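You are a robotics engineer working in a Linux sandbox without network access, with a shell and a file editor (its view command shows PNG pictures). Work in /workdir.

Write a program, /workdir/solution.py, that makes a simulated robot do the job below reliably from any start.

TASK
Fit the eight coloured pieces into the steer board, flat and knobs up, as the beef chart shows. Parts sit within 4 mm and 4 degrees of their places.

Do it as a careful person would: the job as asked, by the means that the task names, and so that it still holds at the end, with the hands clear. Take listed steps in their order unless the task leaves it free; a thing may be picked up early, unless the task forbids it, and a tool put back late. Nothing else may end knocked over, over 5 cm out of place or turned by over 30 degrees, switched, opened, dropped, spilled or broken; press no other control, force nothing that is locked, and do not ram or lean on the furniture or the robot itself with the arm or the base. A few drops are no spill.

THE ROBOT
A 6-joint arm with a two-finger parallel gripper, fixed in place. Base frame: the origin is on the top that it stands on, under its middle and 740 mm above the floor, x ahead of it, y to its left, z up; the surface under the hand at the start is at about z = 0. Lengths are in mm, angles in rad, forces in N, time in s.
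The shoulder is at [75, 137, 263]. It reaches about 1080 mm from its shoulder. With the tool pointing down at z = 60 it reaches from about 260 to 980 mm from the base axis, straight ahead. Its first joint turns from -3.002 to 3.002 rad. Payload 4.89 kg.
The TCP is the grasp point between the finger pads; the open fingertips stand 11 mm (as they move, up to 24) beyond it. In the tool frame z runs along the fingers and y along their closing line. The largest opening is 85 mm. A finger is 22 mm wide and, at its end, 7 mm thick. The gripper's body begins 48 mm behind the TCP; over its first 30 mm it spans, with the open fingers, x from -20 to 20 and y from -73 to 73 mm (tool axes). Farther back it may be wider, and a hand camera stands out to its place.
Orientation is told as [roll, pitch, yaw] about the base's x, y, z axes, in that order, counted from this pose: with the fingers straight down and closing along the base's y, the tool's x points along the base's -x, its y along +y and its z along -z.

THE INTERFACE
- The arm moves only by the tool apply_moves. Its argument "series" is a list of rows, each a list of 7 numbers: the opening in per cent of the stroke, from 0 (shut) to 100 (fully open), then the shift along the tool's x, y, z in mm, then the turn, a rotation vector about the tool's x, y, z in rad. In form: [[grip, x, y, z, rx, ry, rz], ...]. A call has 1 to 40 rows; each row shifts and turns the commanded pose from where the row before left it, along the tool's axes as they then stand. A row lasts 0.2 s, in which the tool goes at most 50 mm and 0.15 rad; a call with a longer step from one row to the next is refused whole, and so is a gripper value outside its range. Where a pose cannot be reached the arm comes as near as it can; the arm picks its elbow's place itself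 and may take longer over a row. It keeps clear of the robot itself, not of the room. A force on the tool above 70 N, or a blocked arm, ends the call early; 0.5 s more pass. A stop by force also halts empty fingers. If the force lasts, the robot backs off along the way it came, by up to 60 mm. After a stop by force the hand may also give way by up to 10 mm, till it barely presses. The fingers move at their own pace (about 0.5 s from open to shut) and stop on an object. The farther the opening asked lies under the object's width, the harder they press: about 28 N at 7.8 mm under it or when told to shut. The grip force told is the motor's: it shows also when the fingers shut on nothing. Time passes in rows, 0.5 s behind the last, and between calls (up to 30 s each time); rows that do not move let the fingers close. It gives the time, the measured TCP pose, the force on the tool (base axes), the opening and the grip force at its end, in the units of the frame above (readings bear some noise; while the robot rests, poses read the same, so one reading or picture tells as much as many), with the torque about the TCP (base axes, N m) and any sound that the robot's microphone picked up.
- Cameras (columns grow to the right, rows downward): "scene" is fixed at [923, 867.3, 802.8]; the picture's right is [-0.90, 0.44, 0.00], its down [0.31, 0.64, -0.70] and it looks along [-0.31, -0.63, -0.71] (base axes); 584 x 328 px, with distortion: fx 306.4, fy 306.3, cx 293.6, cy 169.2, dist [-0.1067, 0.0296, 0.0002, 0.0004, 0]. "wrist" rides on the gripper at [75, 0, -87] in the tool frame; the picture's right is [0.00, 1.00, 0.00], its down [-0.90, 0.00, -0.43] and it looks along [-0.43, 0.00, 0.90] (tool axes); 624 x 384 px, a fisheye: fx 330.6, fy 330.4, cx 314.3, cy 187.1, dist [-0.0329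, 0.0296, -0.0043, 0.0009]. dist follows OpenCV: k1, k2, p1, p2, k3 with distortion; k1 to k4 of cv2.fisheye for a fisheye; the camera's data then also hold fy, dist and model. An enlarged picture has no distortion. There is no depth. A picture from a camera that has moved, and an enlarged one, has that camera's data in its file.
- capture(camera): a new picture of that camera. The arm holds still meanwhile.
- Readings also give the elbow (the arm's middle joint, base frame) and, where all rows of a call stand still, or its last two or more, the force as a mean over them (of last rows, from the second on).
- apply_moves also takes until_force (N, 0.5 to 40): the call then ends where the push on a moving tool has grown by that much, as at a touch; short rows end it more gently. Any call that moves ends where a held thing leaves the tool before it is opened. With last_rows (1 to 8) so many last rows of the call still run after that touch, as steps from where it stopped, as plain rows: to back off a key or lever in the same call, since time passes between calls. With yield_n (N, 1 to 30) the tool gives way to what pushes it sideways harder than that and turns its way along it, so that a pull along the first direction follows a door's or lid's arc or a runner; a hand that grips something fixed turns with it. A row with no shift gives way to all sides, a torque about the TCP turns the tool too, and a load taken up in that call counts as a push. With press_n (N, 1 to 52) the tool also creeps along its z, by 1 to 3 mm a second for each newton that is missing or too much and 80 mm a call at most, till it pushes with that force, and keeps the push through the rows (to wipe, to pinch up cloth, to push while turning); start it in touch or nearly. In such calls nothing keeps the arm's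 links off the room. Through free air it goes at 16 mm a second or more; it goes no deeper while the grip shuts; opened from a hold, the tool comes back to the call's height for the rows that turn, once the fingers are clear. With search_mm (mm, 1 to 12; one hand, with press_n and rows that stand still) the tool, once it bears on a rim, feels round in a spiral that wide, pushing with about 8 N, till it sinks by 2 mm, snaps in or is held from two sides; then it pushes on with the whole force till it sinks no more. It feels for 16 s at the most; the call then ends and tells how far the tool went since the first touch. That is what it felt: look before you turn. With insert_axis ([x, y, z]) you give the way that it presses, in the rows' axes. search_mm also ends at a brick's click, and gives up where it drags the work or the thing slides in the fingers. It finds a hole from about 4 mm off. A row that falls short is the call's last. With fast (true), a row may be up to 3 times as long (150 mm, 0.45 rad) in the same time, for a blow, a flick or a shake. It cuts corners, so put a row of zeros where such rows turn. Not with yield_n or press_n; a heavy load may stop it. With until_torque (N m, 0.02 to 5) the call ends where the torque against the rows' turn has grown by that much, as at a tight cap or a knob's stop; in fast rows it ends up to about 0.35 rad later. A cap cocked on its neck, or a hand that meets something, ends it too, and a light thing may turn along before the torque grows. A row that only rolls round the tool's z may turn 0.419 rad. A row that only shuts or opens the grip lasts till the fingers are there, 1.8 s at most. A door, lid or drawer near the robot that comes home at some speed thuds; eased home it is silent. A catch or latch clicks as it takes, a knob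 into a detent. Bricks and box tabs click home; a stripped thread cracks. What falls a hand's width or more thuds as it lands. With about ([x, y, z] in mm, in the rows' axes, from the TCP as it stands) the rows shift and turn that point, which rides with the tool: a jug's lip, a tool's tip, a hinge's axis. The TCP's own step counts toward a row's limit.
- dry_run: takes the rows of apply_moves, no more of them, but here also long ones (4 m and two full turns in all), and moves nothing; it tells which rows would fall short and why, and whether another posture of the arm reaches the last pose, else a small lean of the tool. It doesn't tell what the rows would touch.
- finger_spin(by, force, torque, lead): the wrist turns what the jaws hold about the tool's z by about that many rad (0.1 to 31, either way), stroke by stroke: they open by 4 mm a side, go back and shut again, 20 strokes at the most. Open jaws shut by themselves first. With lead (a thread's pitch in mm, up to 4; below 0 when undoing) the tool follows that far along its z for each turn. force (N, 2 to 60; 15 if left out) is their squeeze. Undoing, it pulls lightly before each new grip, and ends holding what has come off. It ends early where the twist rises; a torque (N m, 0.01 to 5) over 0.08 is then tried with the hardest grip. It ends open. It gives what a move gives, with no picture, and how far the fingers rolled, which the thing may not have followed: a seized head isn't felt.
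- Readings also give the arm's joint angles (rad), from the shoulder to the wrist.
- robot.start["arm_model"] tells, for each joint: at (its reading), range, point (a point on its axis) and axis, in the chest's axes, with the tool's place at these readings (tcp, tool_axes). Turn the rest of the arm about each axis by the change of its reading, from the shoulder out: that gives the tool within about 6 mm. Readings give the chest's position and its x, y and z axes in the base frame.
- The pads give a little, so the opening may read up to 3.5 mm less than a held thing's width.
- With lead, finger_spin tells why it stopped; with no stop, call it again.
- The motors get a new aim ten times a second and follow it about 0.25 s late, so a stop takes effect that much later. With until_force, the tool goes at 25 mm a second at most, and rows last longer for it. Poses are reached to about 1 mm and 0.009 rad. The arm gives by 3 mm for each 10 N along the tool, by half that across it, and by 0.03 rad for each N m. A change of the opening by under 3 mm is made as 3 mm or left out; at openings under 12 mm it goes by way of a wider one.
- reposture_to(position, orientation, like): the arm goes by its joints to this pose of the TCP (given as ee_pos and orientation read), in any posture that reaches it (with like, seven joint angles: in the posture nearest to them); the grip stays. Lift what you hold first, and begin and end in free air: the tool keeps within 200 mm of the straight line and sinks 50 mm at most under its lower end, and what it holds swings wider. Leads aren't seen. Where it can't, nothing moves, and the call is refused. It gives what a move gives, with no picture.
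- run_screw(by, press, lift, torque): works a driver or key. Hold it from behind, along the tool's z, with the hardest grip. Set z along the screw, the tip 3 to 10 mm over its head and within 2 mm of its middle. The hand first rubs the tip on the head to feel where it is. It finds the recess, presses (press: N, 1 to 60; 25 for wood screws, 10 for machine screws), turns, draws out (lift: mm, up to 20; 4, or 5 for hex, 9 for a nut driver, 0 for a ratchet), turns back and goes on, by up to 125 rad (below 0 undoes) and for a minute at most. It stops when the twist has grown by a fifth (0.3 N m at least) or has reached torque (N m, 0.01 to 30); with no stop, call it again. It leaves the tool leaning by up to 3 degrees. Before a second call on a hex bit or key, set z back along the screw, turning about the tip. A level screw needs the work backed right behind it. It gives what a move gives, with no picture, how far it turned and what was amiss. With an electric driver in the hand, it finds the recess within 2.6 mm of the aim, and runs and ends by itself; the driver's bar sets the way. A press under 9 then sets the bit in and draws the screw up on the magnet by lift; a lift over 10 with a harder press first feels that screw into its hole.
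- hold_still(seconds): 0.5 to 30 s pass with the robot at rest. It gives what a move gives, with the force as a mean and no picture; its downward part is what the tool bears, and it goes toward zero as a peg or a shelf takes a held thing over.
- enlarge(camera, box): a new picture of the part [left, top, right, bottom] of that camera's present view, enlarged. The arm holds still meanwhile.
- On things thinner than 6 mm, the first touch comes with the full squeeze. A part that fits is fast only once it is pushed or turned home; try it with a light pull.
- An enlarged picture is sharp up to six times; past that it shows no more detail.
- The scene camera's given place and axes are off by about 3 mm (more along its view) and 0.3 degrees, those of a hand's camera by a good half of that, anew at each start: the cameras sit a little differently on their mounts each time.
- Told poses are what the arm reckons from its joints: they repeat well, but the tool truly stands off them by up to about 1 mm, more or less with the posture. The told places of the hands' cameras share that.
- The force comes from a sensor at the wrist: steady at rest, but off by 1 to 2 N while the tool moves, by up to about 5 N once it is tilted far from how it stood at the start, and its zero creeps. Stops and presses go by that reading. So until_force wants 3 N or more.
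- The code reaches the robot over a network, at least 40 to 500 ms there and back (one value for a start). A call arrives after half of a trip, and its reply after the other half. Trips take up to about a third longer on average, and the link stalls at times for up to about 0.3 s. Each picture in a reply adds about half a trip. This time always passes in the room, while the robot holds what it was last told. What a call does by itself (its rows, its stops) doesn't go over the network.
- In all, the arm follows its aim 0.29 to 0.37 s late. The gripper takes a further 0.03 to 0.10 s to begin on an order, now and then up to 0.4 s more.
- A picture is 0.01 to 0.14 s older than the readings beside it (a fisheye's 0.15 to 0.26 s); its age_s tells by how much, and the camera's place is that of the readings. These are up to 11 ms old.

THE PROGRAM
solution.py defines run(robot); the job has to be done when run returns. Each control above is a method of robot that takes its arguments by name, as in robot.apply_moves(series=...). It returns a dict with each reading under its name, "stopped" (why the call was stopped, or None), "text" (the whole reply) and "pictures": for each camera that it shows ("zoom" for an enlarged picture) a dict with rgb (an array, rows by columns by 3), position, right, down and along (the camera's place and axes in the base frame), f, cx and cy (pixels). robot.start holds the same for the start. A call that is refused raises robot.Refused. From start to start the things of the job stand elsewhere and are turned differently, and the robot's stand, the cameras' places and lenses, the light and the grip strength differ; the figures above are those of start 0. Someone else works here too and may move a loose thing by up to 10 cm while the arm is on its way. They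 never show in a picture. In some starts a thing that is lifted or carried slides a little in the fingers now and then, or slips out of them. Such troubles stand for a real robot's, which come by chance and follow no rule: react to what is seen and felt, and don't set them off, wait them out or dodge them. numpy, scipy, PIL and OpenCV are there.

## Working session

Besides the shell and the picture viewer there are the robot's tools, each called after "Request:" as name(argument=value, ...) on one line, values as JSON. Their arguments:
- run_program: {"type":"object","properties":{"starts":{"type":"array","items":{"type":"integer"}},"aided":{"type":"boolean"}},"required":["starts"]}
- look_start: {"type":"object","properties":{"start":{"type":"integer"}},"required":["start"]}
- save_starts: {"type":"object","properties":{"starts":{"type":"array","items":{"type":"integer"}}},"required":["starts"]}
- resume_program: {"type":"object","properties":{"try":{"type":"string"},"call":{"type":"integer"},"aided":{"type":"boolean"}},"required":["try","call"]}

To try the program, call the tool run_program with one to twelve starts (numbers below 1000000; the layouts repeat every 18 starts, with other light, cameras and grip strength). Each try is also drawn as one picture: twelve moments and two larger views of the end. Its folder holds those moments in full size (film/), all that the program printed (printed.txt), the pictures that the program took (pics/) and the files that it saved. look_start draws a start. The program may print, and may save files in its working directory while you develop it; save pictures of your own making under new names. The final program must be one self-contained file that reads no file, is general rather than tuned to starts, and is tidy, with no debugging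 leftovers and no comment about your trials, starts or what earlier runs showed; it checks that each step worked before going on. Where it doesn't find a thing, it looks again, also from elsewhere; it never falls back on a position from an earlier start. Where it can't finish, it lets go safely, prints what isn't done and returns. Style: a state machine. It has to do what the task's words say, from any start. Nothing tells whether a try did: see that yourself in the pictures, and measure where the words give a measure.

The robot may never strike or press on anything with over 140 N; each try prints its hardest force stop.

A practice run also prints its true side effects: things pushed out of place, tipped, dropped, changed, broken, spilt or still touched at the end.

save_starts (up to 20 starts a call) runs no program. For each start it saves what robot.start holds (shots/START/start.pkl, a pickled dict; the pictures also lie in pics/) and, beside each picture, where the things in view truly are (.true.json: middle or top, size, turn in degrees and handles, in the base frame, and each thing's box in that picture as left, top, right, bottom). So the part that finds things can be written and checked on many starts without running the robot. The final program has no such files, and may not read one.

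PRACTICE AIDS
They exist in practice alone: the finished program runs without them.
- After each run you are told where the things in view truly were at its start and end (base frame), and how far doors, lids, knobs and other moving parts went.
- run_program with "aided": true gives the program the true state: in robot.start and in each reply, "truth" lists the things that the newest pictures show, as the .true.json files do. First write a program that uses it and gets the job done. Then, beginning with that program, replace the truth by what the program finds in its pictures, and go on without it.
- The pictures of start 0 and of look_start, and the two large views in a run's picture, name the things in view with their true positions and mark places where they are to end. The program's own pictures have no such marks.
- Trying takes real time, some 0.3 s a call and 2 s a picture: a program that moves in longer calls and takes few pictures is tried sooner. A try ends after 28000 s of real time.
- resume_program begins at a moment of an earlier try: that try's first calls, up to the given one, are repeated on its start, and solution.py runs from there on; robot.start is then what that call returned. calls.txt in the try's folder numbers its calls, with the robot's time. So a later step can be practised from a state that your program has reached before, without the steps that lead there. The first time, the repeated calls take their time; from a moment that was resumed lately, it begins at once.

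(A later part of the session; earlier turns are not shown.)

Request:
run_program(starts=[17,7], aided=true)

```text
start 17: the program ran to its end; ended at 714 s after 521 calls; force stops 0; side effects: none; picture: runs/013_start17/film.png
truly, at the start (base frame, mm): steer board middle [456.0, 34.0, 10.0], turned -46.0 degrees; chuck piece middle [636.0, -357.0, 16.0], turned -165.0 degrees; rib piece middle [686.0, -178.0, 16.0], turned -96.0 degrees; loin piece middle [188.0, 182.0, 16.0], turned 65.0 degrees; sirloin piece middle [836.0, 77.0, 16.0], turned 75.0 degrees; round piece middle [329.0, 463.0, 16.0], turned 57.0 degrees; flank piece middle [83.0, 376.0, 16.0], turned 159.0 degrees; plate piece middle [314.0, 297.0, 16.0], turned 156.0 degrees; brisket piece middle [473.0, -305.0, 16.0], turned 17.0 degrees
truly, at the end (base frame, mm): steer board middle [456.0, 34.0, 10.0], turned -46.0 degrees; chuck piece middle [439.0, 111.0, 26.0], turned -46.0 degrees; rib piece middle [481.0, 72.0, 26.0], turned -46.0 degrees; loin piece middle [514.0, 35.0, 26.0], turned -46.0 degrees; sirloin piece middle [545.0, 2.0, 26.0], turned -46.0 degrees; round piece middle [559.0, -46.0, 26.0], turned -46.0 degrees; flank piece middle [492.0, -32.0, 26.0], turned -46.0 degrees; plate piece middle [447.0, 15.0, 26.0], turned -47.0 degrees; brisket piece middle [401.0, 61.0, 26.0], turned -46.0 degrees; beef chart middle [604.0, 258.0, 133.0], turned -47.0 degrees
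301 [455.6  34.   -0.4]
   held 0.63/84 [-0.2  0.3 -0.1] [-0.  -0.   0.1] 0.89/113 [ 3.4  0.4 -0. ] [ 0.  -0.   0.3] 0.90/115 [ 3.5  0.5 -0.6] [1.9 1.2 0.2]
   align [ 3.08 -0.13] 25.5 -0.06 error 3.12 room 1.3
   sight board 1.0 306 [455.6  34.2  -0.3]
   held 0.89/113 [-0.1  0.1 -0. ] [ 0.  0. -0.] 0.90/114 [-0.1  0.1 -0. ] [ 0.   0.  -0.1] 0.90/115 [-0.1  0.3 -0.5] [ 2.   1.2 -0.2]
   align [ 0.58 -0.12] 26.1 -0.31 error 0.81 room 1.3
   sight board 1.0 308 [455.6  33.9  -0.3]
   held 0.91/115 [ 0.2 -0.1 -0. ] [0. 0. 0.] 0.90/114 [ 0.2 -0.1 -0. ] [ 0.  0. -0.] 0.90/115 [ 0.3  0.  -0.5] [ 1.9  0.9 -0. ]
   align [ 0.4 -0.1] 25.7 -0.18 error 0.53 room 1.3
[685] insert plate
   down 17.6 stopped in row 6: the force on the tool changed by as much as was asked; the commanded pose now lies on the row's line, as far along as the tool got [0.5, 1.1, -0.2]
[689] lower plate
   sight board 0.97 299 [455.2  34.1  -0.4]
   held 0.17/22 [-0.  -0.2  0. ] [ 0.  0. -0.] 0.60/81 [-5.8 -0.9  0. ] [-0.  -0.   0.4] 0.84/114 [-7.  -0.9  1.5] [2.3 3.7 1.4]
   sight board 0.97 304 [455.3  33.7  -0.1]
   held 0.84/113 [ 0.4 -0.4  0.1] [ 0.  0. -0.] 0.84/113 [ 0.5 -0.4  0. ] [ 0.   0.  -0.1] 0.96/122 [-0.3 -0.7 -0.6] [-1.9  3.8 -0.7]
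[694] align plate
   sight board 0.99 288 [455.5  33.8   0.1]
   held 0.83/112 [-0.1  0.5 -0. ] [ 0. -0. -0.] 0.84/113 [-0.2  0.5 -0. ] [0.  0.  0.1] 0.95/120 [-0.7  0.  -1.8] [-1.8  5.  -0.7]
   align [-1.05  0.19] 26.3 0.16 error 1.18 room 1.3
   sight board 0.98 277 [455.7  33.8  -0.1]
   held 0.83/112 [-0.1  0.3 -0. ] [ 0.  0. -0.] 0.82/111 [-0.1  0.3 -0. ] [ 0.   0.  -0.1] 0.91/115 [-1.3 -0.8  0.3] [-1.7  4.5 -0.8]
   align [ 0.15 -0.13] 26.4 0.05 error 0.23 room 1.3
[699] insert plate
   down 12.4 stopped in row 8: the force on the tool changed by as much as was asked; the commanded pose now lies on the row's line, as far along as the tool got [0.2, 0.9, 1.2]
   floor True 12.4 [0.1, 0.5, 0.6] rest [0.2 0.2]
[710] check plate
   board 1.0 718 [454.8  32.2   0.2] -46.12
   seated chuck 1.0 117 1.0 1.9 [-0.26 -0.01] 0.14
   seated rib 1.0 101 1.0 0.7 [-0.84  0.94] 0.11
   seated loin 1.0 149 1.0 0.5 [1.32 0.43] -0.18
   seated sirloin 1.0 78 1.0 0.5 [2.   0.39] -0.06
   seated round 1.0 161 1.0 -0.9 [ 0.84 -0.21] -0.11
   seated flank 1.0 149 1.0 -2.0 [1.02 0.57] -0.01
   seated plate 1.0 207 1.0 -0.9 [2.24 0.44] -0.05
   seated brisket 1.0 131 1.0 0.2 [-0.85 -0.23] 0.02
[714] inspect plate
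[714] finish plate
All eight pieces are in the board.

start 7: the program ran to its end; ended at 616 s after 331 calls; force stops 0; side effects: none; picture: runs/013_start7/film.png
truly, at the start (base frame, mm): steer board middle [636.0, -285.0, 10.0], turned -90.0 degrees; chuck piece middle [374.0, -110.0, 16.0], turned -88.0 degrees; rib piece middle [443.0, -309.0, 16.0], turned 147.0 degrees; loin piece middle [996.0, -275.0, 16.0], turned 87.0 degrees; sirloin piece middle [425.0, -421.0, 16.0], turned -26.0 degrees; round piece middle [986.0, -387.0, 16.0], turned 116.0 degrees; flank piece middle [833.0, -115.0, 16.0], turned -142.0 degrees; plate piece middle [921.0, -599.0, 16.0], turned -144.0 degrees; brisket piece middle [163.0, -453.0, 16.0], turned -48.0 degrees
truly, at the end (base frame, mm): steer board middle [636.0, -285.0, 10.0], turned -90.0 degrees; chuck piece middle [678.0, -218.0, 26.0], turned -90.0 degrees; rib piece middle [680.0, -276.0, 26.0], turned -90.0 degrees; loin piece middle [678.0, -322.0, 26.0], turned -91.0 degrees; sirloin piece middle [677.0, -369.0, 26.0], turned -91.0 degrees; round piece middle [655.0, -413.0, 26.0], turned -90.0 degrees; flank piece middle [616.0, -357.0, 26.0], turned -90.0 degrees; plate piece middle [617.0, -290.0, 26.0], turned -90.0 degrees; brisket piece middle [615.0, -228.0, 26.0], turned -90.0 degrees; beef chart middle [602.0, -600.0, 133.0], turned 180.0 degrees
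 454.8 -170.1   34.7] 11.1
   grip [70.  0.] 0.0 0.3 False [ 454.8 -170.1   34.7] [110.2  11.1]
   loose chuck [(np.float64(1.98), np.float64(0.98)), (np.float64(1.98), np.float64(0.98)), (np.float64(1.58), np.float64(0.58)), (np.float64(1.91), np.float64(0.91))] [ 481.2 -167.5   15.1] 14.3
   grip [55.  0.] 0.0 0.0 False [ 481.2 -167.5   15.1] [-79.7  14.3]
   loose chuck [(np.float64(1.98), np.float64(0.98)), (np.float64(1.99), np.float64(0.99)), (np.float64(1.96), np.float64(0.96)), (np.float64(1.99), np.float64(0.99))] [ 479.6 -165.7   14.8] 14.6
   grip [55.  0.] 0.0 -1.5 True [ 479.6 -165.7   14.8] [-79.5  14.6]
[562] grasp chuck
   width 15.5 [-1.2, -0.9, 1.1] [ 0.  -0.   0.1]
[575] carry chuck
   carry cost 0.00738230000658775 True
[579] lower chuck
   sight board 0.99 595 [ 636.4 -283.7    3.9]
   held 0.51/86 [-0.6 -0.6 -0. ] [ 0.  -0.  -0.1] 0.63/106 [-0.8 -1.1 -0. ] [ 0.  -0.   0.2] 0.98/163 [-0.1 -0.7 -3.4] [-1.  -1.2  0. ]
   sight board 0.99 596 [ 636.3 -283.9    4. ]
   held 1.00/167 [-0.1 -0.2 -0. ] [-0.  -0.  -0.1] 1.00/167 [-0.1 -0.2 -0. ] [-0.  -0.  -0.1] 1.00/167 [-0.1 -0.2 -0.1] [ 0.  -0.1 -0.1]
[587] align chuck
   sight board 0.93 449 [ 636.5 -283.8    4.1]
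   held 0.97/163 [ 0.   0.1 -0.1] [-0. -0. -0.] 0.97/163 [ 0.   0.1 -0.1] [-0.  -0.  -0.1] 0.96/165 [ 0.  -1.6  1.4] [2.1 1.7 0.3]
   align [ 0.21 -0.56] 25.3 0.37 error 0.87 room 1.09
   sight board 0.92 430 [ 636.5 -283.7    3.9]
   held 0.98/164 [-0.2  0.   0. ] [-0. -0.  0.] 0.98/164 [-0.2  0.   0. ] [-0. -0.  0.] 0.98/164 [-0.2  0.   0. ] [-0.3 -0.1 -0. ]
   align [-0.32  0.34] 25.6 -0.18 error 0.6 room 1.09
   sight board 0.93 442 [ 636.3 -283.8    4. ]
   held 0.98/165 [ 0.2 -0.1 -0. ] [-0. -0.  0.] 0.98/165 [ 0.2 -0.1 -0. ] [-0. -0.  0.] 0.98/165 [ 0.2 -0.1 -0. ] [-0.1 -0.2 -0.1]
   align [-0.3   0.43] 26.3 0.08 error 0.58 room 1.09
[598] insert chuck
   down 11.6 None [-0.1, 0.2, -0.1]
   floor True 9.9 [0.6, 0.3, 0.8] rest [0. 0.]
[612] check chuck
   board 1.0 721 [ 636.8 -284.2    3.9] -90.28
   seated chuck 1.0 110 1.0 -0.1 [0.38 0.46] -0.02
   seated rib 1.0 75 1.0 -0.6 [0.05 0.13] -0.05
   seated loin 1.0 149 1.0 -1.3 [-0.46  0.35] -0.43
   seated sirloin 0.93 78 1.0 -0.2 [ 0.69 -0.05] -0.53
   seated round 1.0 161 1.0 -0.4 [0.65 0.15] 0.05
   seated flank 1.0 149 1.0 -0.4 [0.72 0.24] 0.33
   seated plate 1.0 207 1.0 -0.7 [0.14 0.32] 0.31
   seated brisket 1.0 131 1.0 0.2 [ 0.41 -0.5 ] -0.06
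[615] inspect chuck
[615] finish chuck
All eight pieces are in the board.
```

```bash
cd /workdir; sed -i 's/np.float64(\([^)]*\))/\1/g' runs/013_*/printed.txt; grep -v "seated\|^\[.*\(inspect\|check\)" runs/013_start17/printed.txt | cut -c1-230
```

```text
[0] survey None
   chart 1.0 795 [-0.04 -5.75 -1.92]
   board 0.92 1004 [454.7  32.2   0.2] -46.09
[10] find round
   loose round [(2.1, 1.0)] [325.8 467.4   0.5] 0.3
[10] approach round
   grip [0. 0.] 0.0 0.4 False [325.8 467.4   0. ] [57.7  0. ]
   loose round [(2.1, 1.0)] [321.9 464.8  -0.8] 0.0
   grip [0. 0.] 0.0 -1.2 True [321.9 464.8   0. ] [57.4  0. ]
[16] grasp round
   width 15.6 [0.0, 0.4, 0.6] [-0.5 -0.8  0. ]
[24] carry round
   carry cost 0.045214236362357586 True
Setback with the round: a move ended early (stopped in row 30: the held thing left the tool; the commanded pose is now the measured one)
[31] recover round
   board 0.85 895 [454.9  32.2   0.3] -46.08
[42] find round
   loose round [(1.81, 0.81), (1.81, 0.81), (1.69, 0.69), (1.8, 0.8)] [559.  -12.5  16. ] 9.7
[42] approach round
   grip [35.  0.] 0.0 0.0 False [559.  -12.5  16. ] [-54.4   9.7]
   loose round [(1.78, 0.68), (1.83, 0.83), (1.84, 0.84), (1.07, 0.7)] [558.9 -10.7  16. ] 5.5
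   grip [30.  0.] 0.0 0.0 False [558.9 -10.7  16. ] [-54.4   5.5]
   loose round [(1.83, 0.83), (1.79, 0.79), (1.09, 0.68), (1.89, 0.89)] [559.3 -10.5  15.8] 5.8
   grip [30.  0.] 0.0 -1.5 True [559.3 -10.5  15.8] [-54.1   5.8]
[52] grasp round
   width 15.6 [-0.6, 0.3, 0.7] [-0.4 -0.9 -0.5]
[62] carry round
   carry cost 0.006887062505089872 True
[64] lower round
   sight board 0.9 319 [454.9  33.3   0.2]
   held 0.78/152 [ 0.4 -0.8  0. ] [-0.  -0.  -0.1] 0.99/196 [ 0.4 -1.7  0. ] [-0.  0. -0.] 0.99/196 [ 0.2 -1.8  0.2] [-0.2  0.7 -0.1]
[68] align round
   sight board 0.92 354 [455.2  33.5   0.3]
   held 0.91/179 [0.1 0.2 0. ] [-0.  0. -0.] 0.91/179 [0.1 0.2 0.1] [-0.  0. -0.] 0.91/180 [-0.1  0.3  0.2] [-0.4  0.4 -0.2]
   align [0.09 0.4 ] 26.5 0.22 error 0.62 room 1.1
   sight board 0.93 362 [455.3  33.4   0.2]
   held 0.94/185 [0.  0.1 0. ] [-0.  0. -0.] 0.93/184 [0.  0.1 0. ] [-0. -0. -0.] 0.94/184 [-0.1  0.2  0.2] [-0.4  0.3 -0.3]
   align [-0.12  0.09] 25.3 0.03 error 0.18 room 1.1
[72] insert round
   down 12.7 None [0.1, 0.6, 0.1]
   floor True 9.3 [-0.1, 0.6, 0.8] rest [0.4 0. ]
   board 0.94 915 [454.9  32.2   0.2] -46.1
[86] find chuck
   loose chuck [(2.1, 1.0)] [ 639.2 -367.2    1.4] 0.1
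[86] approach chuck
   grip [45.  0.] 0.0 0.4 False [ 639.2 -367.2    0. ] [-165.4    0. ]
   loose chuck [(2.1, 1.0)] [ 635.9 -364.2   -0.7] 0.0
   grip [45.  0.] 0.0 -1.1 True [ 635.9 -364.2    0. ] [-165.1    0. ]
[95] grasp chuck
   width 15.6 [-0.4, 0.3, 0.7] [0.3 0.5 0.3]
Setback with the chuck: a move ended early (stopped in row 5: the held thing left the tool; the commanded pose is now the measured one)
[103] recover chuck
   board 0.93 838 [457.8  33.3  -0.2] -46.12
[115] find chuck
   loose chuck [(2.1, 1.0)] [ 639.6 -377.5    1.2] 0.1
[115] approach chuck
   grip [45.  0.] 0.0 0.4 False [ 639.6 -377.5    0. ] [-164.6    0. ]
   loose chuck [(2.1, 1.0)] [ 636.3 -374.7   -0.8] 0.0
   grip [45.  0.] 0.0 -1.1 True [ 636.3 -374.7    0. ] [-164.4    0. ]
[120] grasp chuck
   width 15.6 [-0.3, 0.6, 0.7] [-0.2 -0.1  0.4]
[129] carry chuck
   carry cost 0.0033083268592234284 True
[136] lower chuck
   sight board 0.87 648 [455.4  33.2  -0.1]
   held 0.49/82 [-0.9 -0.4 -0. ] [-0. -0.  0.] 0.93/155 [-0.6 -1.7 -0.1] [0.  0.  0.2] 0.93/154 [-0.6 -1.7 -0.4] [-0.3  0.1  0.2]
[140] align chuck
   sight board 0.81 562 [455.2  33.3  -0.1]
   held 1.00/166 [-0.3  0.1 -0.1] [-0. -0. -0.] 1.00/166 [-0.3  0.1 -0.1] [-0. -0. -0.] 1.00/166 [-0.2  0.1 -0.2] [-0.2 -0.2 -0.1]
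   align [0.27 0.63] 25.5 -0.31 error 0.92 room 2.69
[140] insert chuck
   down 12.7 None [-0.1, 0.3, -0.2]
   floor True 9.6 [0.1, 0.4, 0.5] rest [-0.4  0.2]
   board 0.93 827 [454.7  31.8   0. ] -46.12
[153] find sirloin
   loose sirloin [(2.08, 0.98)] [833.3  78.9   0.3] 0.2
[153] approach sirloin
   grip [ 10. -10.] 0.0 1.5 False [833.3  78.9   0. ] [75.1  0. ]
   loose sirloin [(2.08, 0.98)] [827.   76.8  -0.7] 0.1
   grip [ 15. -10.] 0.0 0.0 True [827.   76.8   0. ] [74.7  0. ]
[159] grasp sirloin
   width 15.6 [-0.4, -0.3, 1.0] [-0.1 -0.1  0.3]
[168] carry sirloin
   carry cost 0.030928174943936168 True
[173] lower sirloin
   sight board 0.89 395 [455.5  33.6  -0.3]
   held 0.85/106 [ 0.7 -0.4  0.1] [-0.   0.   0.1] 0.98/121 [ 1.2 -0.5  0. ] [ 0.  0. -0.] 0.98/121 [ 0.9 -0.5  0.1] [-0.2  1.2  0.1]
[177] align sirloin
   sight board 0.86 336 [455.7  33.4  -0.1]
   held 0.99/122 [ 0.1  0.1 -0. ] [-0.   0.   0.1] 1.00/123 [ 0.1  0.2 -0. ] [0.  0.  0.2] 1.00/123 [ 0.2  0.3 -0.1] [ 0.5 -0.1  0.6]
   align [-0.21  0.09] 25.9 0.04 error 0.25 room 3.19
[177] insert sirloin
   down 11.9 None [-0.6, 0.7, 0.3]
   floor True 9.8 [-0.9, 0.5, 0.6] rest [1.  0.4]
   board 0.94 826 [454.7  32.    0.1] -46.13
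[191] find rib
   loose rib [(2.1, 1.0)] [ 695.4 -180.1    1.1] 0.1
[191] approach rib
   grip [65.  0.] 0.0 0.3 False [ 695.4 -180.1    0. ] [-95.6   0. ]
   loose rib [(2.1, 1.0)] [ 690.5 -177.7   -1.3] 0.0
   grip [60.  0.] 0.0 -1.2 True [ 690.5 -177.7    0. ] [-95.5   0. ]
[197] grasp rib
   width 15.6 [-0.3, 0.2, 0.6] [-0.  -0.2  0.2]
[205] carry rib
   carry cost 0.039102145351193274 True
[210] lower rib
   sight board 0.87 527 [455.   32.8  -0.1]
   held 0.41/54 [-0.3 -0.1 -0. ] [ 0.   0.  -0.1] 0.78/105 [-0.2 -1.6 -0. ] [ 0.  -0.  -0.2] 0.77/103 [-0.1 -1.5 -0.2] [ 0.1 -0.7 -0.3]
[214] align rib
   sight board 0.86 460 [455.2  33.1   0.2]
   held 1.00/133 [-0.2  0.4  0.1] [-0. -0. -0.] 1.00/134 [-0.2  0.5  0.1] [ 0. -0. -0.] 1.00/133 [-0.2  0.4  0.3] [-0.1  0.2 -0.1]
   align [-0.26  0.06] 25.4 0.17 error 0.38 room 2.93
[214] insert rib
   down 12.9 None [-0.3, 0.1, 0.3]
   floor True 10.0 [0.1, -0.1, 0.7] rest [-0.4  0.4]
   board 0.92 796 [454.6  32.1   0.3] -46.11
[227] find loin
   loose loin [(2.1, 1.0)] [184.9 184.1   0.2] 0.1
[227] approach loin
   grip [345.  20.] 0.0 1.3 False [184.9 184.1   0. ] [65.5  0. ]
   loose loin [(2.1, 1.0)] [181.2 183.   -0.3] 0.0
   grip [350.  20.] 0.0 -0.1 True [181.2 183.    0. ] [65.6  0. ]
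[232] grasp loin
   width 15.6 [1.3, 0.4, 0.3] [-0.3 -0.6 -0.2]
[241] carry loin
   carry cost 0.06140024218850465 True
[246] lower loin
   sight board 0.84 313 [455.8  34.2   0.1]
   held 0.16/17 [-0.  -0.3 -0. ] [ 0. -0.  0.] 0.99/99 [ 1.2 -1.4 -0. ] [ 0.  -0.   0.2] 1.00/101 [ 1.2 -1.4  0.1] [ 0.7 -1.6  0.2]
[250] align loin
   sight board 0.91 336 [455.9  34.3   0.2]
   held 0.99/99 [-0.1  0.3 -0. ] [-0. -0. -0.] 0.99/99 [-0.1  0.3  0. ] [-0.   0.  -0.1] 0.99/99 [-0.1  0.2 -0.1] [-0.7 -0.  -0.1]
   align [0.03 0.58] 26.4 -0.08 error 0.63 room 2.19
[250] insert loin
   down 12.0 None [-0.4, -0.5, 0.7]
   floor True 10.0 [-0.2, -0.9, 1.3] rest [0.  0.4]
   board 0.92 780 [454.7  32.3   0.3] -46.11
[265] find brisket
   loose brisket [(2.1, 1.0)] [ 477.3 -299.6   -0.5] 0.0
[265] approach brisket
   grip [10.  0.] 0.0 0.5 False [ 477.3 -299.6    0. ] [17.5  0. ]
   loose brisket [(2.1, 1.0)] [ 472.  -298.4   -0.7] 0.0
   grip [5. 0.] 0.0 -1.0 True [ 472.  -298.4    0. ] [17.5  0. ]
[271] grasp brisket
   width 15.6 [-0.3, 0.5, 0.5] [ 0.2 -0.5 -0.2]
[280] carry brisket
   carry cost 0.04986114859765175 True
[284] lower brisket
   sight board 0.97 361 [455.8  34.2  -0.3]
   held 0.45/42 [ 0.2 -0.1 -0. ] [0. 0. 0.] 0.78/72 [ 1.2 -0.3  0. ] [0.  0.  0.3] 0.74/68 [ 0.8 -0.3  0.2] [0.8 1.9 0.5]
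[288] align brisket
   sight board 0.91 325 [455.9  34.    0.1]
   held 0.66/61 [-0.1 -0.2 -0. ] [ 0. -0. -0.] 0.67/62 [-0.2 -0.3 -0. ] [-0.  -0.  -0.2] 0.69/64 [ 0.2 -0.2 -0.2] [-0.5 -1.7 -0.5]
   align [-0.98 -0.22] 26.4 -0.55 error 1.33 room 1.11
   sight board 0.91 325 [455.8  34.   -0.3]
   held 0.71/65 [-0.1 -0.1  0. ] [-0. -0. -0.] 0.71/66 [-0.1 -0.1 -0. ] [-0.  -0.  -0.1] 0.71/66 [ 0.2 -0.1 -0. ] [-0.5 -1.6 -0.2]
   align [ 0.22 -0.04] 25.8 -0.28 error 0.39 room 1.11
[292] insert brisket
   down 11.6 None [0.0, 0.2, 0.4]
   floor True 9.8 [-0.1, 0.8, 0.9] rest [-0.4  0. ]
   board 0.91 720 [454.8  32.1   0.1] -46.13
[306] find flank
   loose flank [(2.1, 1.0)] [ 85.4 367.8   0.3] 0.3
[306] approach flank
   grip [10.  0.] 0.0 0.5 False [ 85.4 367.8   0. ] [159.5   0. ]
   loose flank [(2.1, 1.0)] [ 83.6 366.7  -2. ] 0.1
   grip [5. 0.] 0.0 -1.0 True [ 83.6 366.7   0. ] [159.2   0. ]
[313] grasp flank
   width 15.6 [-0.2, 0.6, 1.0] [-0.1 -0.3  0. ]
[322] carry flank
   carry cost 0.034182639795884484 True
[330] lower flank
   sight board 0.88 306 [455.4  34.   -0.1]
   held 0.84/97 [ 0.1 -0.5 -0. ] [0.  0.  0.1] 0.85/99 [ 0.1 -0.5 -0.1] [0.  0.  0.3] 0.85/99 [ 0.2 -0.5 -0.2] [0.3 0.1 0.4]
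[334] align flank
   sight board 0.87 222 [455.6  33.9  -0. ]
   held 0.57/67 [-0.1 -0.1  0. ] [-0. -0. -0.] 0.57/67 [-0.1 -0.2  0. ] [-0.   0.  -0.2] 0.58/68 [-0.2 -0.2  0.1] [-0.8 -0.1 -0.3]
   align [0.06 0.17] 26.2 0.05 error 0.21 room 1.35
[334] insert flank
   down 12.2 None [-0.1, 0.3, 0.6]
   floor True 9.7 [0.0, 0.5, 1.0] rest [1.  0.2]
   board 0.96 718 [454.7  31.8   0.2] -46.15
[348] find plate
   loose plate [(2.1, 1.0)] [314.7 292.1   0.6] 0.3
[348] approach plate
   grip [0. 0.] 0.0 0.6 False [314.7 292.1   0. ] [155.9   0. ]
   loose plate [(2.1, 1.0)] [312.3 290.4  -1. ] 0.0
   grip [0. 0.] 0.0 -0.9 True [312.3 290.4   0. ] [155.9   0. ]
[356] grasp plate
   width 15.6 [0.1, 0.5, 0.7] [0.3 0.1 0. ]
[364] carry plate
   carry cost 0.05016355976701338 True
[375] lower plate
   sight board 0.98 279 [455.7  34.2  -0.1]
   held 0.21/25 [0.  0.1 0. ] [ 0. -0. -0.] 0.98/120 [ 0.9 -0.3  0. ] [-0.  -0.  -3.4] 1.00/121 [ 0.6 -0.1  0.9] [ 0.1 -0.1 -3.6]
[379] align plate
   sight board 1.0 239 [455.6  34.1   0.1]
   held 0.65/79 [0.  0.3 0. ] [-0. -0.  0.] 0.65/79 [0.  0.3 0. ] [ 0.  -0.   0.1] 0.88/98 [ 2.7 -0.4  2.6] [-2.   1.5 -0.2]
   align [2.66 0.16] 28.4 -0.25 error 2.84 room 1.11
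[381] lower plate
   sight board 0.96 285 [455.6  34.1  -0.1]
   held 0.15/16 [ 0.  0. -0.] [ 0. -0.  0.] 0.83/101 [-4.2  0.7 -0. ] [ 0.   0.  -0.4] 1.00/121 [-3.1  0.4 -2. ] [ 1.9 -1.4  0.1]
   sight board 0.98 283 [455.6  34.2  -0.4]
   held 1.00/121 [0.  0.1 0. ] [ 0. -0. -0.] 1.00/121 [0.1 0.1 0. ] [ 0. -0. -0.] 1.00/122 [0.  0.1 0.2] [ 0.2 -0.3  0. ]
[386] align plate
   sight board 1.0 242 [455.6  34.1   0. ]
   held 0.64/77 [ 0.  -0.3  0.1] [-0.  -0.  -0.1] 0.65/79 [ 0.1 -0.3  0.1] [-0.  -0.  -0.5] 0.89/102 [ 3.7 -0.3  1.4] [-1.9  0.3 -0.3]
   align [ 3.28 -0.45] 27.4 0.05 error 3.35 room 1.11
[388] lower plate
   sight board 0.96 284 [455.8  34.   -0.2]
   held 0.15/17 [ 0.   0.2 -0. ] [-0. -0.  0.] 0.77/94 [-4.   0.7 -0. ] [ 0.   0.  -0.1] 1.00/121 [-3.3  0.5 -1.6] [ 1.7 -0.3  0.3]
   sight board 0.98 288 [455.7  34.4  -0.2]
   held 1.00/121 [-0.5  0.1  0. ] [ 0.  -0.  -0.1] 1.00/121 [-0.5  0.1  0. ] [ 0.  -0.  -0.1] 1.00/121 [-0.5  0.1  0.3] [ 0.3 -0.2  0. ]
[394] align plate
   sight board 1.0 238 [455.7  34.1   0. ]
   held 0.65/79 [ 0.1 -0.5  0.1] [-0.  0. -0.] 0.65/79 [ 0.2 -0.5  0.1] [-0. -0. -0.] 0.85/96 [ 3.8 -0.5  1. ] [-1.1  0.9  0.1]
   align [ 3.75 -0.28] 27.1 -0.19 error 3.89 room 1.11
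[396] lower plate
   sight board 0.96 282 [455.6  33.9  -0.3]
   held 0.50/56 [ 0.   0.1 -0. ] [ 0. -0. -0.] 0.84/103 [-4.4  0.2 -0. ] [ 0.  -0.  -0.3] 1.00/121 [-3.8  0.1 -0.8] [ 1.1 -1.1  0. ]
   sight board 0.98 286 [455.4  34.1  -0.3]
   held 1.00/121 [0.1 0.  0. ] [ 0.  0. -0.] 1.00/121 [0.1 0.  0. ] [ 0.  0. -0.] 1.00/122 [0.1 0.1 0.1] [0.2 0.1 0. ]
[401] align plate
   sight board 1.0 257 [455.8  34.2  -0.3]
   held 0.64/78 [-0.1 -0.3  0. ] [0. 0. 0.] 0.61/75 [-0.1 -0.3  0. ] [0. 0. 0.] 0.72/88 [-0.7 -0.1  0.9] [ 0.5  1.  -0.2]
   align [-0.99 -0.19] 26.7 -0.13 error 1.1 room 1.11
   sight board 1.0 238 [455.7  34.   -0.4]
   held 0.64/79 [ 0.2 -0.3  0.1] [ 0. -0. -0.] 0.62/76 [ 0.3 -0.3  0. ] [ 0.  -0.  -0.2] 0.85/96 [ 3.7 -0.1  1.4] [-1.7  0.9 -0.2]
   align [ 3.61 -0.29] 27.7 -0.05 error 3.66 room 1.11
Setback with the plate: it couldn't be lined up
[409] recover plate
   board 0.96 717 [454.7  32.1   0.1] -46.13
[433] find plate
   loose plate [(2.1, 1.0)] [ 638.2 -152.1    0.7] 0.2
[433] approach plate
   grip [5. 0.] 0.0 0.3 False [ 638.2 -152.1    0. ] [-30.1   0. ]
   loose plate [(2.09, 0.99), (1.99, 0.99), (1.99, 0.99), (1.99, 0.99)] [ 632.9 -149.9   -0.2] 0.1
   grip [5. 0.] 0.0 -1.2 True [ 632.9 -149.9    0. ] [-29.9   0. ]
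[439] grasp plate
   width 15.6 [0.1, 0.5, 0.9] [-0.6 -0.2 -0.5]
[448] carry plate
   carry cost 0.04186324129804214 True
[452] lower plate
   sight board 0.98 274 [455.6  33.9  -0.1]
   held 1.00/126 [ 0.2 -0.4  0. ] [-0.  0.  0.] 1.00/126 [ 0.2 -0.5  0. ] [-0.   0.   0.1] 1.00/126 [ 0.2 -0.5 -0.1] [-0.3  0.4 -0. ]
[456] align plate
   sight board 1.0 259 [455.7  34.1  -0.1]
   held 0.65/82 [ 0.1 -0.2  0.1] [-0.  -0.  -0.1] 0.64/81 [ 0.1 -0.3  0. ] [-0.   0.  -0.3] 0.90/107 [ 3.5 -0.2  1.4] [-2.   0.9 -0.3]
   align [ 3.63 -0.47] 27.6 -0.04 error 3.68 room 1.1
[458] lower plate
   sight board 0.96 286 [455.6  33.9  -0.3]
   held 0.52/61 [ 0.   0.1 -0. ] [ 0.  -0.   0.1] 0.82/102 [-4.2  0.2 -0. ] [0. 0. 0.] 1.00/126 [-3.5  0.1 -1.4] [ 1.7 -0.8  0.3]
   sight board 0.98 287 [455.6  34.    0. ]
   held 1.00/126 [-0.   0.2  0. ] [ 0. -0. -0.] 1.00/126 [-0.   0.3  0. ] [ 0.  -0.  -0.1] 1.00/126 [-0.1  0.3  0.1] [ 0.1 -0.1 -0. ]
[463] align plate
   sight board 1.0 241 [455.8  34.1  -0. ]
   held 0.65/82 [-0.1 -0.2  0.1] [-0.   0.  -0.1] 0.65/83 [-0.1 -0.3  0.1] [-0.   0.  -0.4] 0.87/103 [ 3.6 -0.3  1.1] [-1.6  0.6 -0.3]
   align [ 2.29 -0.65] 27.3 -0.1 error 2.45 room 1.1
[465] lower plate
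   sight board 0.97 288 [455.6  34.   -0.1]
   held 0.52/62 [ 0.1  0.2 -0. ] [ 0.  -0.   0.1] 0.83/104 [-4.   0.3 -0. ] [0.  0.  0.1] 1.00/126 [-3.5  0.2 -1.1] [ 1.8 -0.4  0.4]
   sight board 0.98 278 [455.4  34.3  -0.3]
   held 1.00/126 [-0.1  0.   0. ] [ 0.  -0.  -0.1] 1.00/126 [-0.2  0.   0. ] [ 0.  -0.  -0.1] 1.00/126 [-0.1  0.1  0.1] [-0.  -0.3 -0. ]
[470] align plate
   sight board 1.0 247 [455.7  34.   -0.1]
   held 0.64/81 [ 0.  -0.4  0.1] [-0.   0.  -0.1] 0.64/81 [ 0.1 -0.5  0.1] [-0.   0.  -0.3] 0.91/107 [ 3.6 -0.5  1.2] [-1.9  1.  -0.2]
   align [ 3.26 -0.39] 27.6 0.01 error 3.29 room 1.1
[472] lower plate
   sight board 0.97 281 [455.7  34.   -0.1]
   held 0.52/61 [ 0.1  0.5 -0.1] [-0.  -0.   0.1] 0.82/103 [-4.1  0.7 -0. ] [ 0.   0.  -0.1] 1.00/126 [-3.4  0.6 -1.3] [ 1.7 -0.9  0.2]
   sight board 0.98 279 [455.4  34.1  -0.3]
   held 1.00/126 [-0.1 -0.3  0.1] [ 0. -0. -0.] 1.00/126 [-0.2 -0.3  0.1] [-0. -0. -0.] 1.00/127 [-0.2 -0.3  0.3] [ 0.  -0.2  0. ]
[478] align plate
   sight board 1.0 239 [455.6  34.2  -0.2]
   held 0.65/82 [-0.2  0.2 -0. ] [ 0. -0.  0.] 0.65/83 [-0.3  0.2  0. ] [ 0.  -0.   0.1] 0.88/105 [3.5 0.1 0.4] [-1.5  1.1 -0.1]
   align [ 3.12 -0.83] 26.6 -0.36 error 3.48 room 1.1
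Setback with the plate: it couldn't be lined up
[478] recover plate
   board 0.96 719 [454.7  32.1   0.1] -46.15
[502] find plate
   loose plate [(2.1, 1.0)] [ 639.2 -154.5    0.7] 0.2
[502] approach plate
   grip [5. 0.] 0.0 0.3 False [ 639.2 -154.5    0. ] [-28.8   0. ]
   loose plate [(2.1, 1.0)] [ 633.8 -152.    -0.1] 0.0
   grip [5. 0.] 0.0 -1.2 True [ 633.8 -152.     0. ] [-28.6   0. ]
[508] grasp plate
   width 15.6 [-0.1, 0.4, 0.9] [-0.8 -0.7 -0.1]
[517] carry plate
   carry cost 0.04167586955000646 True
[520] lower plate
   sight board 0.98 283 [455.5  34.   -0.2]
   held 0.06/8 [-0.2  0.1 -0. ] [-0. -0.  0.] 0.30/40 [-1.4  4.4 -0. ] [ 0.  -0.  -1.2] 0.82/112 [ 0.6  4.1 -7.7] [10.4 -3.4 -2.6]
   sight board 0.99 300 [455.4  33.9  -0.1]
   held 0.75/104 [ 0.  -0.1 -0. ] [ 0.  -0.  -0.1] 0.76/105 [ 0.  -0.1 -0. ] [ 0.  -0.  -0.3] 0.98/135 [-0.3 -0.8 -2.2] [-0.2  3.4 -1.5]
   sight board 0.98 326 [455.2  33.9   0.1]
   held 0.99/137 [-0.3 -0.  -0. ] [ 0.   0.  -0.1] 0.99/136 [-0.3 -0.  -0. ] [ 0.   0.  -0.1] 0.97/134 [-0.3 -0.   0. ] [ 0.7  0.4 -0.2]
Setback with the plate: it met something above its seat
[528] recover plate
   board 0.95 716 [454.7  31.8   0.3] -46.12
[550] find flank
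   loose flank [(1.69, 0.59), (2.0, 1.0), (2.0, 1.0), (1.98, 0.98)] [449.6  10.8   8.6] 0.0
[550] approach flank
   grip [35.  0.] 0.0 0.0 False [449.6  10.8  10. ] [-55.5   0. ]
   loose flank [(1.82, 0.72), (2.0, 1.0), (2.0, 1.0), (1.94, 0.94)] [450.7  13.    8.8] 0.1
   grip [25.  0.] 0.0 -1.5 True [450.7  13.   10. ] [-55.5   0. ]
[555] grasp flank
   width 15.6 [0.4, 0.9, 1.0] [0.1 0.5 0.1]
[565] carry flank
   carry cost 0.0002763403365660776 True
[567] lower flank
   sight board 0.89 304 [455.1  33.5  -0.2]
   held 0.44/58 [-0.3  0.2 -0. ] [-0. -0.  0.] 0.47/61 [ 0.2  0.4 -0. ] [-0.  -0.   0.3] 0.70/90 [ 1.1  0.7 -0.3] [ 2.3 -3.5  0.7]
   sight board 0.89 309 [455.   33.6  -0.1]
   held 0.72/93 [ 0.1  0.  -0. ] [-0.  0. -0.] 0.74/96 [ 0.1  0.  -0. ] [-0.  0. -0.] 0.74/96 [ 0.1  0.1 -0.1] [ 0.1  0.  -0. ]
[573] align flank
   sight board 0.9 285 [455.4  33.7   0.2]
   held 0.60/78 [-0.   0.5 -0. ] [-0.  -0.  -0.1] 0.63/81 [ 0.   0.5 -0. ] [-0.  -0.  -0.2] 0.63/81 [ 0.2  0.5 -0.2] [-0.1 -0.3 -0.2]
   align [ 0.2  -0.03] 25.8 -0.28 error 0.39 room 1.34
[573] insert flank
   down 11.3 None [-0.1, 0.7, 0.6]
   floor True 10.0 [0.1, 0.8, 1.0] rest [1.  0.2]
   board 0.96 721 [454.8  32.1  -0. ] -46.13
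[586] find plate
   loose plate [(2.1, 1.0)] [ 643.1 -155.     1. ] 0.2
[586] approach plate
   grip [10.  0.] 0.0 0.3 False [ 643.1 -155.     0. ] [-29.7   0. ]
   loose plate [(2.09, 0.99)] [ 637.8 -152.2   -0.3] 0.1
   grip [5. 0.] 0.0 -1.2 True [ 637.8 -152.2    0. ] [-29.5   0. ]
[591] grasp plate
   width 15.6 [-0.3, 0.8, 1.6] [-0.5  0.3 -0.5]
[599] carry plate
   carry cost 0.042143011482552444 True
[603] lower plate
   sight board 0.98 279 [455.7  34.   -0.2]
   held 1.00/126 [ 0.4 -0.1  0.1] [-0.  0. -0.] 1.00/126 [ 0.4 -0.1  0.1] [-0.  0. -0.] 1.00/126 [ 0.3 -0.1  0.5] [-0.  0.  0.]
[607] align plate
   sight board 1.0 238 [455.7  34.1  -0.1]
   held 0.51/64 [ 0.1 -0.3  0. ] [ 0.  -0.   0.1] 0.54/68 [ 0.1 -0.3  0. ] [ 0.  -0.  -0.2] 0.65/82 [-0.8 -0.   1.3] [0.1 1.  0. ]
   align [-0.93 -0.53] 27.1 -0.13 error 1.16 room 1.3
[609] lower plate
   sight board 0.98 280 [455.5  34.1  -0.2]
   held 0.87/109 [ 0.   0.3 -0. ] [-0. -0.  0.] 0.86/107 [ 0.   0.4 -0. ] [-0.  -0.   0.1] 1.00/126 [ 0.5  0.1 -1.3] [-0.6 -0.2 -0.1]
   sight board 0.98 286 [455.8  34.1  -0.3]
   held 1.00/126 [0.3 0.2 0.1] [-0.  -0.  -0.1] 1.00/126 [0.4 0.2 0.1] [-0.  -0.  -0.1] 1.00/126 [0.3 0.2 0.3] [-0.1 -0.3 -0. ]
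[614] align plate
   sight board 1.0 239 [455.7  33.9  -0.2]
   held 0.57/72 [ 0.  -0.2  0.1] [ 0.  -0.  -0.1] 0.65/82 [-0.  -0.5  0.1] [-0.  -0.  -0.4] 0.89/101 [ 3.1 -0.5  1.3] [-1.5  1.6  0.1]
   align [ 2.95 -0.62] 27.9 -0.07 error 3.06 room 1.3
[616] lower plate
   sight board 0.96 283 [455.5  34.    0. ]
   held 0.53/61 [ 0.1  0.2 -0. ] [ 0. -0.  0.] 0.82/103 [-3.9  0.4 -0. ] [ 0.  -0.  -0.5] 1.00/126 [-3.   0.2 -1.3] [ 1.5 -1.8 -0.1]
   sight board 0.98 284 [455.5  34.   -0.1]
   held 1.00/126 [-0.  0. -0.] [ 0.  0. -0.] 1.00/126 [-0.  0. -0.] [0. 0. 0.] 1.00/126 [-0.  0. -0.] [0.1 0.1 0. ]
[622] align plate
   sight board 1.0 248 [455.7  34.2  -0.1]
   held 0.53/67 [-0.1 -0.4 -0. ] [ 0.  0. -0.] 0.60/76 [-0.3 -0.1 -0. ] [-0.  -0.  -1.1] 0.70/88 [-0.1  0.7 -0.4] [1.8 0.1 0.3]
   align [-0.07  0.43] 25.4 0.18 error 0.55 room 1.3
[623] lower plate
   sight board 0.98 284 [455.5  34.1  -0.1]
   held 1.00/126 [-0.1 -0.5  0.1] [-0.  0. -0.] 1.00/126 [-0.1 -0.5  0.1] [-0.   0.  -0.2] 1.00/126 [-0.1 -0.6  0.3] [-1.6 -0.4 -0.2]
[627] align plate
   sight board 1.0 238 [455.7  34.   -0.1]
   held 0.69/87 [-0.  -0.4  0.1] [-0.  -0.  -0.1] 0.70/89 [-0.  -0.5  0.1] [-0.   0.  -0.4] 0.69/87 [-0.2 -0.4  0.5] [-0.6  0.2 -0.4]
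   align [-0.19 -0.71] 26.4 -0.24 error 0.9 room 1.3
   sight board 1.0 237 [455.6  33.9  -0.1]
   held 0.57/73 [0.1 0.2 0. ] [-0. -0.  0.] 0.57/72 [-0.1 -0.1  0. ] [-0.  -0.  -0.8] 0.69/86 [-0.8 -0.3  1.5] [-0.2  1.4 -0.2]
   align [-0.87  0.  ] 27.1 -0.39 error 1.13 room 1.3
Setback with the plate: it couldn't be lined up
[629] recover plate
   board 0.96 725 [454.9  32.3   0.1] -46.15
[654] find plate
   loose plate [(2.1, 1.0)] [ 440.6 -230.5    1.1] 0.1
[654] approach plate
   grip [15.  0.] 0.0 0.3 False [ 440.6 -230.5    0. ] [-59.4   0. ]
   loose plate [(2.09, 0.99)] [ 436.4 -227.    -1. ] 0.0
   grip [15.  0.] 0.0 -1.2 True [ 436.4 -227.     0. ] [-59.3   0. ]
[661] grasp plate
   width 15.6 [-0.3, 0.4, 1.3] [ 0.1  0.1 -0.3]
[669] carry plate
   carry cost 0.02427085031228663 True
[673] lower plate
   sight board 0.98 306 [455.4  33.7  -0.3]
   held 0.75/100 [-0.3  0.1 -0. ] [-0.  -0.   0.1] 0.96/128 [-0.4  0.4 -0. ] [0.  0.  1.1] 0.97/128 [-0.   0.7 -0.8] [ 3.  -0.1  1.2]
[677] align plate
   sight board 1.0 301 [455.6  34.   -0.4]
   held 0.63/84 [-0.2  0.3 -0.1] [-0.  -0.   0.1] 0.89/113 [ 3.4  0.4 -0. ] [ 0.  -0.   0.3] 0.90/115 [ 3.5  0.5 -0.6] [1.9 1.2 0.2]
   align [ 3.08 -0.13] 25.5 -0.06 error 3.12 room 1.3
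   sight board 1.0 306 [455.6  34.2  -0.3]
   held 0.89/113 [-0.1  0.1 -0. ] [ 0.  0. -0.] 0.90/114 [-0.1  0.1 -0. ] [ 0.   0.  -0.1] 0.90/115 [-0.1  0.3 -0.5] [ 2.   1.2 -0.2]
   align [ 0.58 -0.12] 26.1 -0.31 error 0.81 room 1.3
   sight board 1.0 308 [455.6  33.9  -0.3]
   held 0.91/115 [ 0.2 -0.1 -0. ] [0. 0. 0.] 0.90/114 [ 0.2 -0.1 -0. ] [ 0.  0. -0.] 0.90/115 [ 0.3  0.  -0.5] [ 1.9  0.9 -0. ]
   align [ 0.4 -0.1] 25.7 -0.18 error 0.53 room 1.3
[685] insert plate
   down 17.6 stopped in row 6: the force on the tool changed by as much as was asked; the commanded pose now lies on the row's line, as far along as the tool got [0.5, 1.1, -0.2]
[689] lower plate
   sight board 0.97 299 [455.2  34.1  -0.4]
   held 0.17/22 [-0.  -0.2  0. ] [ 0.  0. -0.] 0.60/81 [-5.8 -0.9  0. ] [-0.  -0.   0.4] 0.84/114 [-7.  -0.9  1.5] [2.3 3.7 1.4]
   sight board 0.97 304 [455.3  33.7  -0.1]
   held 0.84/113 [ 0.4 -0.4  0.1] [ 0.  0. -0.] 0.84/113 [ 0.5 -0.4  0. ] [ 0.   0.  -0.1] 0.96/122 [-0.3 -0.7 -0.6] [-1.9  3.8 -0.7]
[694] align plate
   sight board 0.99 288 [455.5  33.8   0.1]
   held 0.83/112 [-0.1  0.5 -0. ] [ 0. -0. -0.] 0.84/113 [-0.2  0.5 -0. ] [0.  0.  0.1] 0.95/120 [-0.7  0.  -1.8] [-1.8  5.  -0.7]
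   align [-1.05  0.19] 26.3 0.16 error 1.18 room 1.3
   sight board 0.98 277 [455.7  33.8  -0.1]
   held 0.83/112 [-0.1  0.3 -0. ] [ 0.  0. -0.] 0.82/111 [-0.1  0.3 -0. ] [ 0.   0.  -0.1] 0.91/115 [-1.3 -0.8  0.3] [-1.7  4.5 -0.8]
   align [ 0.15 -0.13] 26.4 0.05 error 0.23 room 1.3
[699] insert plate
   down 12.4 stopped in row 8: the force on the tool changed by as much as was asked; the commanded pose now lies on the row's line, as far along as the tool got [0.2, 0.9, 1.2]
   floor True 12.4 [0.1, 0.5, 0.6] rest [0.2 0.2]
   board 1.0 718 [454.8  32.2   0.2] -46.12
[714] finish plate
All eight pieces are in the board.
```

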